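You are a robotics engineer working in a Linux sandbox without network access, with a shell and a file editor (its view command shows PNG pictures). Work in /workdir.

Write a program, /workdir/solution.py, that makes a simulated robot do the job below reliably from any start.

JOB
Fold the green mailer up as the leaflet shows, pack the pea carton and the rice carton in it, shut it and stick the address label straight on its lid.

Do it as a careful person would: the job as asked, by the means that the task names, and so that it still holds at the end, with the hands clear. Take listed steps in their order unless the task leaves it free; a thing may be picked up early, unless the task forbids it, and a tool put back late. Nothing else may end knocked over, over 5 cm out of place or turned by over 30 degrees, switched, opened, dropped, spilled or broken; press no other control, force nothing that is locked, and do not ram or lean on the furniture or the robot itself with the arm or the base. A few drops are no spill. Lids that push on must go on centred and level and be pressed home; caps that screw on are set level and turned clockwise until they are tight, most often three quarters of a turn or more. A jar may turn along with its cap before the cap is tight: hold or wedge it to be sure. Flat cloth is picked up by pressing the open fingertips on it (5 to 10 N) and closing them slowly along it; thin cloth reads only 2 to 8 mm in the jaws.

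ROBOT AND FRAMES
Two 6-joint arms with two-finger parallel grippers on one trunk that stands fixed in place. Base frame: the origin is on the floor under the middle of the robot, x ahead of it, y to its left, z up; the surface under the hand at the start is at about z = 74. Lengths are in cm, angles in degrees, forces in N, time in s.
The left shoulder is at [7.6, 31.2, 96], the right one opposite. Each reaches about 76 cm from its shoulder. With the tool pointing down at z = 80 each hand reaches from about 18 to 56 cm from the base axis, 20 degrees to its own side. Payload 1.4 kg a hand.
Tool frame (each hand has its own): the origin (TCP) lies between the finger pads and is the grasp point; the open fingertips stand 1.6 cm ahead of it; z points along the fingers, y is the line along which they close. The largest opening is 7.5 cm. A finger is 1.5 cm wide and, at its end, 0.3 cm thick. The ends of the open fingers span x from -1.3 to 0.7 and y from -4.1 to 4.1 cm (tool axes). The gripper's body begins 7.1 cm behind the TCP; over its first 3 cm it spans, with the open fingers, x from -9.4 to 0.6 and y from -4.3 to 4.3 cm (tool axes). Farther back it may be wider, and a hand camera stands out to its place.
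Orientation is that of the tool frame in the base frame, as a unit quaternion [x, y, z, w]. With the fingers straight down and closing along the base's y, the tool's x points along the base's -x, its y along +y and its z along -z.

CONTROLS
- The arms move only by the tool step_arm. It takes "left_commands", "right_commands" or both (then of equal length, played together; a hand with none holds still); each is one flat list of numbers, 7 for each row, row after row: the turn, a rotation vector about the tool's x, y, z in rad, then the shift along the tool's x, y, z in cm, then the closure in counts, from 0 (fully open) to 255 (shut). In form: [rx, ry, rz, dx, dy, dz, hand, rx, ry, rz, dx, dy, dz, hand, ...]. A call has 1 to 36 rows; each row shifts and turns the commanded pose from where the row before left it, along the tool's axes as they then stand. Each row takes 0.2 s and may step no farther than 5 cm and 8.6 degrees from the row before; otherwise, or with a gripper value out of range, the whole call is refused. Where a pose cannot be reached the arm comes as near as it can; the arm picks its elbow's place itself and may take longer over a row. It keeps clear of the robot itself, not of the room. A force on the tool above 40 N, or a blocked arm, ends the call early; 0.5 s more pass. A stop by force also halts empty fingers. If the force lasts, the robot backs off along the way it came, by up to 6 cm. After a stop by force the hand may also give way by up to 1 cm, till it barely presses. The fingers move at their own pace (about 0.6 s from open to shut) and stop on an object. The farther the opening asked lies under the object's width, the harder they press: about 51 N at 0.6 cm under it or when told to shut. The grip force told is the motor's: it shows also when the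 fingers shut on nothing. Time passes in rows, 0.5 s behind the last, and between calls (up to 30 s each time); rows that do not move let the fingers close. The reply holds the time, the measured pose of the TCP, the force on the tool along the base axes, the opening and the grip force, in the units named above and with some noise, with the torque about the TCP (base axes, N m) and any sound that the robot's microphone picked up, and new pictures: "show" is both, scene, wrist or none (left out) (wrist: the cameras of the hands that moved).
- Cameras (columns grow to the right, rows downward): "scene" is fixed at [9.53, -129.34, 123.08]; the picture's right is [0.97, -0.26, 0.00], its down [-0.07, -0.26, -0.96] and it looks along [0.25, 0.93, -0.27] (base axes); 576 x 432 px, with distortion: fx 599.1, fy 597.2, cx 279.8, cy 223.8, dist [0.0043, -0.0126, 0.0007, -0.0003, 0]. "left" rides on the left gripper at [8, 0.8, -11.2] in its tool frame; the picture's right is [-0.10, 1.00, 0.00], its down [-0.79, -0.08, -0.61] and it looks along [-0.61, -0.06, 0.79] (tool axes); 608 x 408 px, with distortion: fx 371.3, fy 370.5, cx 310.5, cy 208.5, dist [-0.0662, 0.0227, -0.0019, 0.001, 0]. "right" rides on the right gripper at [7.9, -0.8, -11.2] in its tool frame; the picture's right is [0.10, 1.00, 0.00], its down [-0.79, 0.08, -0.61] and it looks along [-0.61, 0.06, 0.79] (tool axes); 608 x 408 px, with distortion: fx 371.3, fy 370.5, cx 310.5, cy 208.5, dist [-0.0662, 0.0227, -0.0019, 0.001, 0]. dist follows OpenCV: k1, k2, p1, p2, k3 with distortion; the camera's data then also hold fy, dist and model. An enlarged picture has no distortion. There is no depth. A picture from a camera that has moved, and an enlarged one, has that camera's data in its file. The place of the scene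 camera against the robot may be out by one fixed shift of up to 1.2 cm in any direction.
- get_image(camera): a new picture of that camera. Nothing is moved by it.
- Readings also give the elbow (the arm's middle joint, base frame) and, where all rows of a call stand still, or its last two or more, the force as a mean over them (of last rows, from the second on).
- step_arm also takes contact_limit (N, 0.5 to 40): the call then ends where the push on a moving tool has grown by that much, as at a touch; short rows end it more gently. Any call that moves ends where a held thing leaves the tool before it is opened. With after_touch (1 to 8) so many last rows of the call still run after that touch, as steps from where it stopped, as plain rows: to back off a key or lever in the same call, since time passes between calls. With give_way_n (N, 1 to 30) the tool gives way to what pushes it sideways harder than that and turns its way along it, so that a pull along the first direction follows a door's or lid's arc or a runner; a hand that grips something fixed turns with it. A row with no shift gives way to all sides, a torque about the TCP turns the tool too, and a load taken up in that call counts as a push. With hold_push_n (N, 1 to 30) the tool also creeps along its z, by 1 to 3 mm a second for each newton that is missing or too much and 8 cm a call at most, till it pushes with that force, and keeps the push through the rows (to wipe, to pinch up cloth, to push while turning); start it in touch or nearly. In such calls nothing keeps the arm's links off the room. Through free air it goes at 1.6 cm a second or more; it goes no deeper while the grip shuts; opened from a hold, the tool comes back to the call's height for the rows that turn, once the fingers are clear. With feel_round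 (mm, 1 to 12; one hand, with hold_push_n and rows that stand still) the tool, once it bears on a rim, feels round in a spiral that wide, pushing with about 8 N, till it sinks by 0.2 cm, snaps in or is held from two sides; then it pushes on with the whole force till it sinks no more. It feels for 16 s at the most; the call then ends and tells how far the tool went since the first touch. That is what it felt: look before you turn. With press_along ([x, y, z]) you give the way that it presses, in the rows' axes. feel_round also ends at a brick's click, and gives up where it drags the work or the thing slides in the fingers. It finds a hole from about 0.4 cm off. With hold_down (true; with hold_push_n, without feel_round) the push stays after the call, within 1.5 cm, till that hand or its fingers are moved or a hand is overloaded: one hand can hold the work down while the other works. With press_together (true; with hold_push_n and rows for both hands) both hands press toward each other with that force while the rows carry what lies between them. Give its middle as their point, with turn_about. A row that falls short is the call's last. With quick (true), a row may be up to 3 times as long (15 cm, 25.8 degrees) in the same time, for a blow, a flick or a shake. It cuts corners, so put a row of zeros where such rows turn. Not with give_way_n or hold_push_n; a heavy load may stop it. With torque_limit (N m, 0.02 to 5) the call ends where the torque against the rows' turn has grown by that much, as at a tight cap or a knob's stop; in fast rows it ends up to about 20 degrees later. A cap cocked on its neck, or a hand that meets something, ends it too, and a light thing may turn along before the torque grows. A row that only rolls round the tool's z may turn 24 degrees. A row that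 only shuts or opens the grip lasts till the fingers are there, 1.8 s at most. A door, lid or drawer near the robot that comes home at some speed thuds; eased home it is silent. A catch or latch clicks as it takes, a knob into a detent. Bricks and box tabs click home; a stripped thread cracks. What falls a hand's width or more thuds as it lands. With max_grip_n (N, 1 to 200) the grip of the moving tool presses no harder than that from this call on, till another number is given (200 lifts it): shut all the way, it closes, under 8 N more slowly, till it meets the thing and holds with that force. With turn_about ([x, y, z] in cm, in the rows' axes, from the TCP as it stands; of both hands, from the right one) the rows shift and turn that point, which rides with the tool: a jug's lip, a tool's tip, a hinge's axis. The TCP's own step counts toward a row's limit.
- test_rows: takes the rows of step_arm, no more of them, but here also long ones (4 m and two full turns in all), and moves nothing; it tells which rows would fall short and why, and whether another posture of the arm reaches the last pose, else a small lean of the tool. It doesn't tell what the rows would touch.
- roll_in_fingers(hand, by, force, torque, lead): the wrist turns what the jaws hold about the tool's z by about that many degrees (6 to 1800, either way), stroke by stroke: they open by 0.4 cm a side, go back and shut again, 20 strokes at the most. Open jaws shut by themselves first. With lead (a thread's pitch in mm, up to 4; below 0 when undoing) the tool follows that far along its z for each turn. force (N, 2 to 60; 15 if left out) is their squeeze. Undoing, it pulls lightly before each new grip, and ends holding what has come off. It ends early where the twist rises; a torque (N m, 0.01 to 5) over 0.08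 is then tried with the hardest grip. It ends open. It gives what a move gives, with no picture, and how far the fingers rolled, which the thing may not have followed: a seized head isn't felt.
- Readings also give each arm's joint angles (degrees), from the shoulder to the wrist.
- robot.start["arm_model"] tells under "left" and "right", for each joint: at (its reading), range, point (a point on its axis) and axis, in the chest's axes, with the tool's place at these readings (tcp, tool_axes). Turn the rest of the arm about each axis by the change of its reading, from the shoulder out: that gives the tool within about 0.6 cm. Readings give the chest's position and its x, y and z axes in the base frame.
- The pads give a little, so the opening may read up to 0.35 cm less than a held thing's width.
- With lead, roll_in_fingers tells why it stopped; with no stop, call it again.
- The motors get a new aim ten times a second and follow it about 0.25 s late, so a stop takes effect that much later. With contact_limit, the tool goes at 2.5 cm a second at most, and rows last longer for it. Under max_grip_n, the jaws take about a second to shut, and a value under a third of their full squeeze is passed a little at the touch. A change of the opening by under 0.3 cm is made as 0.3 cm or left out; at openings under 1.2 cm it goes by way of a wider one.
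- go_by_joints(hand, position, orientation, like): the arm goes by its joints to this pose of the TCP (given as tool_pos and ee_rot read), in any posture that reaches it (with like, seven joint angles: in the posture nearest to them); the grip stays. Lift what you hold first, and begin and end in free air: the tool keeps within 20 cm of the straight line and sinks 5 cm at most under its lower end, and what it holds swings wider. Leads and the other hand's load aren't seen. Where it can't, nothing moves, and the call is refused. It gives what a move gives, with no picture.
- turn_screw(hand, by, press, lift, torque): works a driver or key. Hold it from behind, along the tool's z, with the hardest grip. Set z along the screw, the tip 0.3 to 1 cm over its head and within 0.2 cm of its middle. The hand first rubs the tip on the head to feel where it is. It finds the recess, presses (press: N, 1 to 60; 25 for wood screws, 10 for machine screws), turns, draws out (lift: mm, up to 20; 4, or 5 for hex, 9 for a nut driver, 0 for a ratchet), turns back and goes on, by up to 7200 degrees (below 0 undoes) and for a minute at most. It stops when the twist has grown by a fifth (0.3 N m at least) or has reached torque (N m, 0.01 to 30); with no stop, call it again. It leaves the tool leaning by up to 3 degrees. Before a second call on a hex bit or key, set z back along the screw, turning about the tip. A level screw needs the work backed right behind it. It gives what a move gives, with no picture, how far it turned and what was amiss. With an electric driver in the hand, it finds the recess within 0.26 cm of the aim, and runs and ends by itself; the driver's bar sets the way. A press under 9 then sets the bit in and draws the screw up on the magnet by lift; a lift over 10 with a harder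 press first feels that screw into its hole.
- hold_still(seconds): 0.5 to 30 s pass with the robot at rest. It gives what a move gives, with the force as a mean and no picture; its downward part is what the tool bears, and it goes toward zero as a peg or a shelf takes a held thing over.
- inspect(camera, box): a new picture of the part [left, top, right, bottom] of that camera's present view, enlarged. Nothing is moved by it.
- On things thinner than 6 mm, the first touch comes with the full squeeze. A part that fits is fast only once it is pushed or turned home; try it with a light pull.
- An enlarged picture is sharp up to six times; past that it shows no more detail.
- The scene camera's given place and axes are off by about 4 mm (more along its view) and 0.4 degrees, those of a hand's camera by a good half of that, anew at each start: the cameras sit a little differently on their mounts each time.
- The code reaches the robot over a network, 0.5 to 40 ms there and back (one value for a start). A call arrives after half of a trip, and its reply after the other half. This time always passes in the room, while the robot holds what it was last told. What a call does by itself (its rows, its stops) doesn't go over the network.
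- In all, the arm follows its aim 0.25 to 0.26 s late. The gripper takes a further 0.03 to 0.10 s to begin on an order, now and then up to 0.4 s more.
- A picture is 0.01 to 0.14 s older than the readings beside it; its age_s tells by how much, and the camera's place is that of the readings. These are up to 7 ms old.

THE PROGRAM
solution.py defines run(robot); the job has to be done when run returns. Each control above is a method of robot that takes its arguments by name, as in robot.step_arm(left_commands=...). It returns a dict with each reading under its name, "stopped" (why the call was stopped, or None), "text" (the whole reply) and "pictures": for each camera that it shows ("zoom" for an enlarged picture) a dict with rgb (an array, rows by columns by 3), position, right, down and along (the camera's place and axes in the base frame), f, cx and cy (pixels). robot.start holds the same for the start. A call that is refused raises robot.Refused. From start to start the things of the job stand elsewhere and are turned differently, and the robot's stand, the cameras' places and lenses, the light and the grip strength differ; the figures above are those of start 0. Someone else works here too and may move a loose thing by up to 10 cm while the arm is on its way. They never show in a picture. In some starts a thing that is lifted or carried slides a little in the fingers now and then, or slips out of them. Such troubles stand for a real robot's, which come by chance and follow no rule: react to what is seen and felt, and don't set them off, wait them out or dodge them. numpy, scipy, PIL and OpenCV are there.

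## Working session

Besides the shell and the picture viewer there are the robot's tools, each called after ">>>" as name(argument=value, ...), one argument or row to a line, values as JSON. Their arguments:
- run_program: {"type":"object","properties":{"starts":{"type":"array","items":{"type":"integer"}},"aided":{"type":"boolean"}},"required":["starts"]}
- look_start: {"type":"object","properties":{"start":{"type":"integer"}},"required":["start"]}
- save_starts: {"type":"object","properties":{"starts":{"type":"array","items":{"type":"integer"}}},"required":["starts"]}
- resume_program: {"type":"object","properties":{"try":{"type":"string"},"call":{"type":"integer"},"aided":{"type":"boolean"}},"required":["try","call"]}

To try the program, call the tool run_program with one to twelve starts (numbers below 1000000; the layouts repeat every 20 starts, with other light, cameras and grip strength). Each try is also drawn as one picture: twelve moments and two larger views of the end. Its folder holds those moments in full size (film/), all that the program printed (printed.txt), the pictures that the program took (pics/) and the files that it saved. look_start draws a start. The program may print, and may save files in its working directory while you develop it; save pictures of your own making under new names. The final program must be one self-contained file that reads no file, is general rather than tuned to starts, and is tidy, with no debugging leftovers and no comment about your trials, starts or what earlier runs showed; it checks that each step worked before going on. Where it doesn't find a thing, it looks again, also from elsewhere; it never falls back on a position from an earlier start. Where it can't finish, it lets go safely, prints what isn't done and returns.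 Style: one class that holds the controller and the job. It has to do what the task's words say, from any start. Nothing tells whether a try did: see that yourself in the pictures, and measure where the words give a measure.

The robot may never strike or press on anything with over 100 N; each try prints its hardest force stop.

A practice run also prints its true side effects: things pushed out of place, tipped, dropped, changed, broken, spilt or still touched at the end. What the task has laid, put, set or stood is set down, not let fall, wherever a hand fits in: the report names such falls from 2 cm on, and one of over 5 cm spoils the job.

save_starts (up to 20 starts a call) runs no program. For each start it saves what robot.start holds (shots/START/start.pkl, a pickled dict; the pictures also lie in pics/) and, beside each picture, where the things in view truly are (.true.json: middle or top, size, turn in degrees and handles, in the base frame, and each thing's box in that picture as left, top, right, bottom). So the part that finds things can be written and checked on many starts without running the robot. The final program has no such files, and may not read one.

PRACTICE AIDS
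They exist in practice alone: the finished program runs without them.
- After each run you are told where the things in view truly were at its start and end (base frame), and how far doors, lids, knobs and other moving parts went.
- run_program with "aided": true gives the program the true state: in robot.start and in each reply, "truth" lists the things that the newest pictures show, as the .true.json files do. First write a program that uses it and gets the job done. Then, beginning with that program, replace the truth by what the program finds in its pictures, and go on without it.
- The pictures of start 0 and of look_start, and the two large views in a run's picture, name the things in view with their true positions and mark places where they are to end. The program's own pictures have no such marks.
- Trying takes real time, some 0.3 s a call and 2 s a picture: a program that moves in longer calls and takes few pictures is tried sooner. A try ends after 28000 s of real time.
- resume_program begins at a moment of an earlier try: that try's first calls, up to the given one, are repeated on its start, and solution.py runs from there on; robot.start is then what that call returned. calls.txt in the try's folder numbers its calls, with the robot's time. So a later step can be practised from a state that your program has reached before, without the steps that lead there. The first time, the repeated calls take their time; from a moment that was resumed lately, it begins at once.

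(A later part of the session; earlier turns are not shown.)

```bash
cd /workdir; cat src/e_pack.py
```

```text
    # ------------------------------------------------------------------ packing

    def carton_grip(self, carton):
        """Set the frame under a carton, facing the way that the left hand takes it best; give the hand's axes."""
        choices = []
        for yaw in (carton['yaw'], carton['yaw'] + 180):
            self.set_frame(dict(carton, yaw=yaw), carton['z'] - CARTON[2] / 2)
            for roll in (0, 4, -4, 8, -8, 12, -12, 16, -16):
                axes = rx(roll) @ lean(30)
                misses = [self.shortfall('left', via(point, axes, tip=0)) for point in ((-1, 0, 2), (-2, 0, 10))]
                outward = max(0, carton['y'] - 12 * sind(yaw) - 52)
                choices.append((30 * misses[0][0] + 8 * misses[1][0] + abs(roll) + 2 * abs(misses[0][1][5]) + outward,
                                yaw, roll))
        _, yaw, roll = min(choices)
        self.set_frame(dict(carton, yaw=yaw), carton['z'] - CARTON[2] / 2)
        return rx(roll) @ lean(30)

    def pick_carton(self, kind):
        """Take a carton across its width and lift it; give its state as it lay, or None."""
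        carton = self.find(kind)
        axes = self.carton_grip(carton)
        self.move([via((-3, 0, 15), axes, 7.5, tip=0), via((-1.5, 0, 7), axes, 7.5, rows=4, tip=0)])
        seen = self.see_thing([self.view('left')], kind, carton)
        if not seen or np.hypot(seen['x'] - carton['x'], seen['y'] - carton['y']) > 2.5:
            self.move([via((-3, 0, 15), axes, 7.5, tip=0)])
            return None
        heading = np.degrees(np.arctan2(self.axes[1, 0], self.axes[0, 0]))
        self.set_frame(dict(seen, yaw=heading + (seen['yaw'] - heading + 90) % 180 - 90), seen['z'] - CARTON[2] / 2)
        self.move([via((-1, 0, 5.5), axes, 7.5, tip=0), via((-1, 0, 2), axes, 7.5, rows=4, tip=0)])
        self.move([via((-1, 0, 2), axes, rows=6, tip=0)], grip=25)
        if abs(self.width() - CARTON[1]) > 0.6:
            self.move([via((-1, 0, 2), axes, 7.5, rows=4, tip=0), via((-3, 0, 15), axes, 7.5, tip=0)], grip=200)
            return None
        self.carrying = kind
        self.move([via((-1, 0, 5), axes, rows=3, tip=0), via((-2, 0, 10.5), axes, tip=0)])
        return seen

    def carton_in_hand(self, kind):
        """How far along the fingers' plane the carried carton lies from where it was taken: shift and pitch."""
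        middle = self.origin + self.axes @ MIRROR @ (self.tip() + (1, 0, -0.6))
        guess = dict(x=middle[0], y=middle[1], z=middle[2] - TABLE, yaw=self.mailer['yaw'])
        state, doubt, agreeing = self.fit([self.view(camera) for camera in SLOT], kind, guess,
                                          dict(x=1, y=0.4, z=0.8, yaw=3, pitch=10, roll=5))
        if agreeing < 25 or doubt['pitch'] > 3 or doubt['x'] > 0.4:
            return np.zeros(3), 0.0
        shift = self.axes.T @ (vec(state['x'], state['y'], TABLE + state['z']) - middle)
        return np.clip(shift, -2, 2) * (1, 0, 1), np.clip(state['pitch'], -15, 15)

    def is_packed(self, kind):
        """Whether the carton's top shows inside the mailer."""
        patch = np.array([[(u, v, 3.1) for u in np.arange(-3, 3.1)] for v in np.arange(-8, 8.1, 0.5)])
        for hand in HANDS:
            view = self.view(hand)
            coloured = self.sample(self.colours(view, kind)[1], self.project(view, patch @ self.axes.T + self.origin))
            if (coloured > 0).sum() > 30:
                return True
        return False

    def pack(self, kind, v, attempt):
        self.use('left')
        self.loose = {}
        if attempt and self.is_packed(kind):
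            return True
        self.move([via((-3, -26, 19), lean(10, 0, 30), 7.5)], [ASIDE])
        if self.pick_carton(kind):
            self.set_frame(self.mailer)
            self.move([via((-2.5, -16, 11.5), lean(30), force=(0, 0, 1), tip=0),
                       via((-1.2, v, 10.5), lean(30), rows=3, force=(0, 0, 1), tip=0)])
            if abs(self.width() - CARTON[1]) < 0.6:
                shift, pitch = self.carton_in_hand(kind)
                axes, offset = lean(30 + pitch), ry(-pitch) @ (vec(-1, 0, 0.6) - shift)

                def over(u, z, width=0.0, rows=3, force=0.0):
                    return via(vec(u, v, z) + offset, axes, width, rows=rows, force=(0, 0, force), tip=0)

                self.move([over(0, 7.7, force=1), over(0, 2.6, rows=5, force=1), over(0.4, 1.7, force=-2),
                           over(0.4, 1.7, rows=2, force=-2)])
                self.carrying = None
                self.move([over(0.4, 1.8, 6.5, 4), over(-0.5, 8.5, 6.5)], grip=200)
        self.carrying = None
        self.move(self.rise(self.work, 17, width=7.5), grip=200)
        self.look()
        return self.is_packed(kind)

    # ------------------------------------------------------------------ shutting

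    @staticmethod
    def on_lid(opening, along, ahead, v):
        """A point so far along the lid and so far before its inside, with the lid open by an angle."""
        return vec(6.15 - along * cosd(opening) - ahead * sind(opening), v,
                   5.5 + along * sind(opening) - ahead * cosd(opening))

    def crease_wings(self, attempt):
        """Pinch both wings of the upright lid and turn them forward."""
        def wing(angle, width=0.0, back=0.0, rows=2, down=0.0):
            axes = rz(-angle) @ lean(0, 48, 90)
            point = self.on_lid(90, 7, 2 * sind(angle), -9.3 - 2 * cosd(angle)) - back * axes[:, 2]
            return via(point, axes, width, rows=rows, force=(0, 0, -down))

        wings = [hand + ' wing' for hand in HANDS]
        self.loose = dict.fromkeys(wings, (0, 80))
        start = max(0.0, min(self.mailer.get(name, 0) for name in wings))
        self.both([wing(start, 5, 9), wing(start, 5, 4), wing(start, 5, rows=3), wing(start, rows=4), wing(start)])
        self.both([wing(angle, down=2) for angle in np.linspace(start, 70, 5)[1:]])
        for first, second in (HANDS, HANDS[::-1]):
            self.move(**{first: [wing(85, down=2), wing(102, down=2), wing(102, down=2, rows=10), wing(85), wing(68)],
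                         second: [wing(68, down=2)]})
        self.both([wing(60), wing(60, 4, rows=3), wing(60, 4, 6)])
        self.look(**dict.fromkeys(wings, 54))
        return all(self.mailer[name] > 30 for name in wings)

    def hold_carton(self, work):
        """The other hand holds the packed box down by a carton while the working hand starts on its way."""
        holding = lean(18, 24, 80)
        self.move(work, [via((-5, -15, 16), holding), via((-3, -6.2, 13), holding)])
        self.press(self.other, (-2, -3.4, 3.1), holding, 14, 5)

    def see_wings(self):
        """Measure the wings from straight ahead of the lid, where they show against the table."""
        ahead = via((-4, -2, 23), lean(25), 7.5)
        self.move([via((-5, -12, 23), lean(20, 0, 20), 7.5), ahead, dict(ahead, rows=3)], [ASIDE])
        self.see_mailer([self.view(self.work)], {'lid': (-20, 40), **{hand + ' wing': (40, 110) for hand in HANDS}}, 3, 6)
        self.move([via((-5, -15, 21), lean(15, 5, 50), 7.5)])

    def fold_wing(self, hand, attempt):
        """Squeeze a wing nearly flat against the lid, so that it springs back to square."""
        self.use(hand)
        self.loose = {hand + ' wing': (40, 110)}

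        def wing(angle, gap, force=0.0, radius=(2.6, 2.0, 3.0)[attempt % 3], out=0.0, rows=3):
            ahead = radius * sind(angle) - 0.15 * cosd(angle)
            point = self.on_lid(90, 7.2, ahead, -9.3 - radius * cosd(angle) - 0.15 * sind(angle) - out)
            return via(point, lean(0, 60, 90), ahead + 0.15 + gap, 1, rows, (0, force * sind(angle), 0))

        self.hold_carton([via((0, -24, 17), lean(5, 45, 90), 4)])
        self.move([wing(48, 1.3, out=8, rows=2), wing(48, 1.6, out=1.7, rows=2), wing(55, 1.6, rows=2),
                   wing(75, 1.5, 3.5), wing(95, 1.3, 6.5), wing(115, 0.8, 7), wing(135, 0.3, 7, 2.9),
                   wing(150, 0, 6, 3.2), wing(160, 0, 6, 3.2)], grip=20)
        squeezed = 0.7 < self.width() < 2.4
        self.wait(2)
        self.move([wing(140, 0.3, 3, 3.2), wing(115, 0.7, 2, 3.2), wing(95, 1.9, 0, 3.2),
                   wing(90, 1.9, 0, 3.2, 2.5, 2), wing(90, 1.9, 0, 3.2, 6, 2)], grip=200)
        self.move(other=self.rise(self.other))
        self.look(**{hand + ' wing': 90 if squeezed else 55})
        self.see_wings()
        return self.mailer[hand + ' wing'] > 83

    def crease_flap(self, attempt):
        """Pinch the tuck flap from the side and fold it forward, leaning the lid back meanwhile."""
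        self.use('right' if self.mailer['y'] < -4 else 'left')
        self.loose = {'flap': (0, 80), 'lid': (-20, 20), 'left wing': (60, 100), 'right wing': (60, 100)}

        def flap(angle, opening=90.0, width=0.0, out=0.0, rows=2, inward=0.0, back=0.0):
            point = self.on_lid(opening, 12 + 2.8 * cosd(angle), 2.8 * sind(angle), -6.2 - out)
            force = inward * vec(cosd(opening), 0, -sind(opening)) + back * vec(sind(opening), 0, cosd(opening))
            return via(point, ry(opening - angle - 90) @ lean(0, 50, 90), width, rows=rows, force=force)

        start = max(0.0, self.mailer.get('flap', 0))
        self.hold_carton([via((2, -22, 21), lean(0, 45, 90), 5)])
        self.move([flap(start, width=5, out=10), flap(start, width=5, out=4), flap(start, width=5, rows=3),
                   flap(start, rows=4), flap(start)])
        pinched = self.width() > 0.1
        if pinched:
            self.move([flap(start + part * (108 - start), 90 + 30 * part, inward=2, back=5 * min(1, 0.3 + 2 * part))
                       for part in np.linspace(0.15, 1, 6)])
            self.wait(3)
            self.move([flap(88, 108, back=1.5), flap(68, 94), flap(54, 86)])
            start = 54
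        self.move([flap(start, 88, 3, rows=4), flap(start, 88, 3, 6)])
        self.move(other=self.rise(self.other))
        self.look(flap=start)
        return pinched

    def lift_lid(self):
        """Hook a lid that has sprung half open under its flap and lean it far back."""
        start = max(90 - self.mailer['lid'], 25)

        def under(opening, ahead=3.5):
            return via(self.on_lid(opening, 12, ahead, -3), lean(np.interp(opening, (40, 110), (68, 50)), 40, 90), rows=2)

        low = self.on_lid(start, 12, 4, -3)
        self.move([via((-10, -14, 19), lean(35, 40, 90)), via(low + (-8, -2, 2), lean(55, 55, 90)), under(start, 4)]
                  + [under(opening) for opening in np.linspace(start, 125, 7)[1:]], [ASIDE])
        self.wait(5)
        self.move([under(opening) for opening in (105, 85, 65, 50)]
                  + [via(self.on_lid(50, 12, 4, -3) + (-7, -5, 1), lean(55, 55, 90)), via((-10, -18, 19), lean(25, 30, 90))])
        self.look(lid=25)

    def shut_lid(self, attempt):
        """Astride the lid's ridge, bend the flap under and carry the lid down; the other hand presses it home."""
        def push(opening, inward, down):
            return inward * vec(cosd(opening), 0, -sind(opening)) - down * vec(sind(opening), 0, cosd(opening))

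        def ridge(opening, angle, width, inward=0.0, above=0.0):
            point = self.on_lid(opening, 12 + 3.3 * cosd(angle) + 0.15 * sind(angle) + above,
                                3.3 * sind(angle) - 0.15 * cosd(angle), -2)
            return via(point, lean(0, 36, 90), width, 1, 3, push(opening, inward, -0.05 * inward))

        def carried(angle, inward):
            return via(self.on_lid(angle, radius, 0, -2), lean(min(52 - angle, 36), 36, 90), width, rows=3,
                       force=push(angle, inward, np.interp(angle, (20, 50), (2, 1.2))))

        wings = {hand + ' wing': (50, 100) for hand in HANDS}
        self.loose = {'lid': (0, 90), 'flap': (40, 100), **wings}
        if self.mailer['lid'] > 85:
            return True
        if self.mailer['lid'] > 36:
            self.lift_lid()
        if attempt:
            self.see_wings()
        for hand in HANDS:
            if self.mailer['lid'] < 20 and self.mailer[hand + ' wing'] < 83:
                self.fold_wing(hand, attempt)
        self.use('right' if self.mailer['y'] < -4 else 'left')
        self.loose = {'lid': (0, 90), 'flap': (40, 100)}
        start = np.clip(90 - self.mailer['lid'], 50, 90)
        self.move([via((0, -14, 25), lean(5, 40, 90), 4), ridge(start, 55, 4, above=3.5), ridge(start, 55, 4),
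                   ridge(start, 75, 4, 3)]
                  + [ridge(start + part * (min(start, 56) - start), *step) for part, step in (
                      (0.1, (90, 4, 5)), (0.35, (96, 4, 5.5)), (0.7, (102, 3.9, 5.5)), (1, (108, 3.7, 5)))], [ASIDE])
        # The deeper the ridge sits in the jaws, the wider they stay for the flap to be bent by 120 degrees.
        place, axes = self.pose(self.work)
        u, _, z = self.local(self.work, place + 1.6 * axes[:, 2]) - self.on_lid(0, 0, 0, 0)
        radius, angle = np.hypot(u, z) - 0.1, np.degrees(np.arctan2(z, -u))
        width = np.clip(0.3 + 1.33 * (12 - radius), 2.2, 3.5)
        self.move([carried(angle, 4)] + [carried(step, 1.2) for step in np.linspace(angle, 6.5, 6)[1:]])
        pressing = lean(5, 36, 90)
        self.move(other=[via((-2, -13, 14), pressing), via((-2.5, -6.3, 10), pressing),
                         via((-2.5, -6.3, 7.5), pressing, rows=4, force=(0, 0, -2))])
        self.move(self.rise(self.work, 12, 3.5, width + 0.8) + [ASIDE])
        self.move(other=[via((-2.5, -6.3, LID_TOP), pressing, rows=rows, force=(0, 0, -15)) for rows in (6, 4)])
        self.move(other=self.rise(self.other))
        self.look(lid=90, flap=90)
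        if self.mailer['lid'] < 85:
            self.see_mailer([self.view(camera) for camera in SLOT], {**self.loose, **wings})
        return self.mailer['lid'] > 85

    # ------------------------------------------------------------------ label

    def label_grip(self, v):
        """The lean with which the hand gets at the label's loose end without meeting its own arm."""
        choices = []
        for forward in (45, 35, 25):
            for inward, yaw in ((27, -90), (18, -90), (9, -90), (0, -90), (40, 90), (55, 90), (70, 90)):
                axes, lower = lean(forward, inward, yaw), np.sign(yaw)
                way = [via((-5.5, v, 8), axes, 4, lower), via((-5.5, v, -2), axes, 4, lower),
                       via((-1, v, 1), turn(TWIST_AXIS, -17) @ axes), via((-2, v, 8), axes)]
                miss = max(weight * self.shortfall('right', point)[0] for weight, point in zip((0.3, 1, 1, 0.3), way))
                choices.append((10 * miss + 0.15 * (45 - forward) + 0.05 * abs(inward - 27), (forward, inward, yaw), way))
        choices.sort(key=lambda choice: choice[0])
        return next((grip for _, grip, way in choices if self.is_free('right', way)), choices[0][1])

    def peel_label(self, v):
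        """Pinch the label's loose end at v and twist it off the feeder.

        Gives the hand's inward lean and yaw and where the label's origin lies in the tool, or None.
        """
        label = self.find('label')
        self.set_frame(label, label['z'])
        forward, inward, yaw = self.label_grip(v)
        axes, back, lower = lean(forward, inward, yaw), vec(-sind(forward), 0, cosd(forward)), np.sign(yaw)
        low = -1.4 * cosd(forward) / sind(forward)
        width = min((1.4 - low) / sind(forward), 7.5)
        self.move([via((-5.5, v, 8), axes, width, lower), via((-5.5, v, 2), axes, width, lower, 4)])
        seen = self.see_thing([self.view('right')], 'label', label)
        if not seen or np.hypot(seen['x'] - label['x'], seen['y'] - label['y']) > 2:
            self.move([via((-5.5, v, 10), axes, width, lower)])
            return None
        self.set_frame(seen, seen['z'])
        self.move([via((-5, v, low), axes, width, lower, 2), via((-1.95, v, low), axes, width, lower, 3),
                   via((-1.75, v, 1), axes, width - 1, lower, 4), via(1.4 * back + (0, v, 0), axes, 0.6, rows=5),
                   via(1.2 * back + (0, v, 0), axes, 0.6, rows=2, force=-back)])
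        point = self.tip()
        self.move([via(point, axes, 0.6, rows=2), via(point, axes, rows=7)])
        point, (tcp, tool) = self.tip(), self.pose('right')
        for twist in (-11, -17, -24, 19):
            self.move([via(point + (0, 0, 0.3), turn(TWIST_AXIS, twist) @ axes, rows=5) for _ in range(2)]
                      + [via(point + (0, 0, 1.8), axes, rows=rows) for rows in (5, 2)])
            if self.tip()[2] - point[2] > 1.2:
                self.move([via(point + (-1, 0, 8), axes)])
                return inward, yaw, tool.T @ (self.origin - tcp)
            self.move([via(point, axes, rows=3)])
        self.move([via(point, axes, 2, rows=4), via(point + 5 * back, axes, 2, rows=3), via((-5.5, v, 10), axes, 2)])
        return None

    def label_in_hand(self, origin):
        """The state of the carried label, or None if it isn't there."""
        views, (tcp, tool) = [self.view(camera) for camera in SLOT], self.pose('right')
        x, y, z = tcp + tool @ origin - (0, 0, TABLE)
        state = max((dict(x=x, y=y, z=z, yaw=self.mailer['yaw'] + yaw, pitch=pitch, bend=-max(pitch - 30, 0))
                     for pitch in range(-30, 61, 10) for yaw in (-12, -6, 0, 6, 12)),
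                    key=lambda tried: self.cover(views, 'label', tried) @ (1, -1))
        state = self.fit(views, 'label', state, dict(x=0.8, y=0.8, z=0.6, yaw=8, pitch=12, roll=6, bend=10))[0]
        return state if self.cover(views[:1], 'label', state)[0] > 20 else None

    def stick_label(self, attempt):
        """Lay the label on the lid, far edge first, and press it on with the other hand."""
        self.use('right')
        self.loose = {'lid': (60, 90)}
        self.move([via((-3, -26, 19), lean(10, 0, 20), 7.5)], [ASIDE])
        v = (-2.2, -3.3)[attempt % 2]
        held = self.peel_label(v)
        self.set_frame(self.mailer)
        if not held:
            return False
        inward, yaw, origin = held
        hinge = vec(-1.4, -2, LID_TOP)
        forward = min(range(58, 35, -5), key=lambda angle: -0.05 * angle + sum(
            self.shortfall('right', via(hinge + (-1, v, z), lean(angle, inward, yaw)))[0] for z in (0.5, 8)))
        axes, back = lean(forward, inward, yaw), vec(-sind(forward), 0, cosd(forward))
        self.move([via(hinge + (-1, -12, 11), lean(45, inward, yaw)), via(hinge + (-1, v, 8), axes, rows=6)],
                  [via((1, -12, 25), lean(0, 27, 85), 7.5)])
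        label = self.label_in_hand(origin)
        if label is None:
            self.move([via(hinge + (-1, -14, 12), lean(30, inward, yaw))], [ASIDE])
            return False
        straighten = rx(-np.clip(label['roll'], -8, 8)) @ rz(self.mailer['yaw'] - label['yaw'])
        grip = straighten @ (self.tip() - self.local('right', vec(label['x'], label['y'], TABLE + label['z'])))
        axes = straighten @ axes

        def laid(angle, above=0.0, force=0.0):
            point = hinge + grip + vec(6.15 * (1 - cosd(angle)), 0, 6.15 * sind(angle) + above)
            return via(point, axes, rows=3, force=(0, 0, -force))

        def dab(u, v, axes):
            return [via((u, v, LID_TOP + up), axes, rows=rows, force=(0, 0, -force)) for up, rows, force in (
                (2, 1, 0), (0, 2, 0), (0, 3, 8), (0, 2, 8), (0, 2, 0), (2, 1, 0))]

        pitch, pressing = max(label['pitch'], 0), lean(0, 42, 90)
        self.move([laid(pitch, 1.5)] + [laid(angle, 0.1) for angle in np.linspace(pitch, 0, 4)] + [laid(0, force=1)],
                  [via((3, -8, 15), pressing)])
        self.move(other=dab(3.2, 2, pressing) + dab(0.6, -1.4, pressing))
        self.press(self.other, (0.8, 2, LID_TOP), pressing, 10, 2)
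        point = self.tip()
        self.move([via(point, axes, 1, rows=4), via(point + 4.5 * back, axes, 1, rows=5),
                   via((-10, -12, 15), lean(40, inward, yaw), 1), via((-6, -24, 18), lean(15, 16, 0), 7.5), ASIDE])
        self.move(other=self.rise(self.other, 8))
        for spots in (((3.2, -1.4), (3.2, 5.4), (0.2, 5.4)), ((-3, 5.4), (-3, 2), (-3, -1.4))):
            self.move(other=[point for spot in spots for point in dab(*spot, lean(8, 25, 90))])
        self.move(other=self.rise(self.other))
        self.look()
        x, y, _ = self.origin + self.axes @ hinge
        stuck = self.see_thing([self.view(hand) for hand in HANDS], 'label',
                               dict(x=x, y=y, z=LID_TOP, yaw=self.mailer['yaw']))
        if not stuck or abs(stuck['yaw'] - self.mailer['yaw']) > 10:
            print('The label may not lie straight on the lid.')
        return True

    # ------------------------------------------------------------------ the job

    def steps(self):
        """What isn't done if the step fails, the step with its arguments, and how often it is tried."""
        return [('the blank does not lie ready', self.place_blank, (), 5),
                ('the front wall is not raised', self.raise_front, (), 3),
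                ('the front wall does not stand', self.fold_front, (), 3),
                ('the back wall does not stand', self.fold_back, (), 3),
                ('the right ears are not folded in', self.fold_ears, ('right',), 3),
                ('the left ears are not folded in', self.fold_ears, ('left',), 3),
                ('the left side is not locked', self.fold_side, ('left',), 4),
                ('the right side is not locked', self.fold_side, ('right',), 4),
                ('the pea carton is not packed', self.pack, ('pea', 3.9), 5),
                ('the rice carton is not packed', self.pack, ('rice', -3.9), 5),
                ('the lid wings are not creased', self.crease_wings, (), 3),
                ('the right lid wing is not folded', self.fold_wing, ('right',), 3),
                ('the left lid wing is not folded', self.fold_wing, ('left',), 3),
                ('the tuck flap is not folded', self.crease_flap, (), 3),
                ('the lid is not shut', self.shut_lid, (), 3),
                ('the label is not stuck on', self.stick_label, (), 4)]

    def succeeds(self, step, arguments, attempt):
        """Try a step once; after a stop, get clear and see where the mailer is."""
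        try:
            return step(*arguments, attempt)
        except (RuntimeError, self.robot.Refused):
            self.retreat()
            self.look()
            return False

    def run(self):
        undone = 'the things of the job are not found'
        try:
            self.survey()
            for undone, step, arguments, tries in self.steps():
                if not any(self.succeeds(step, arguments, attempt) for attempt in range(tries)):
                    raise RuntimeError('the step failed each time')
        except (RuntimeError, ValueError, self.robot.Refused) as reason:
            self.retreat()
            print(f'Not finished: {undone} ({reason}); the steps after that are not done.')
```

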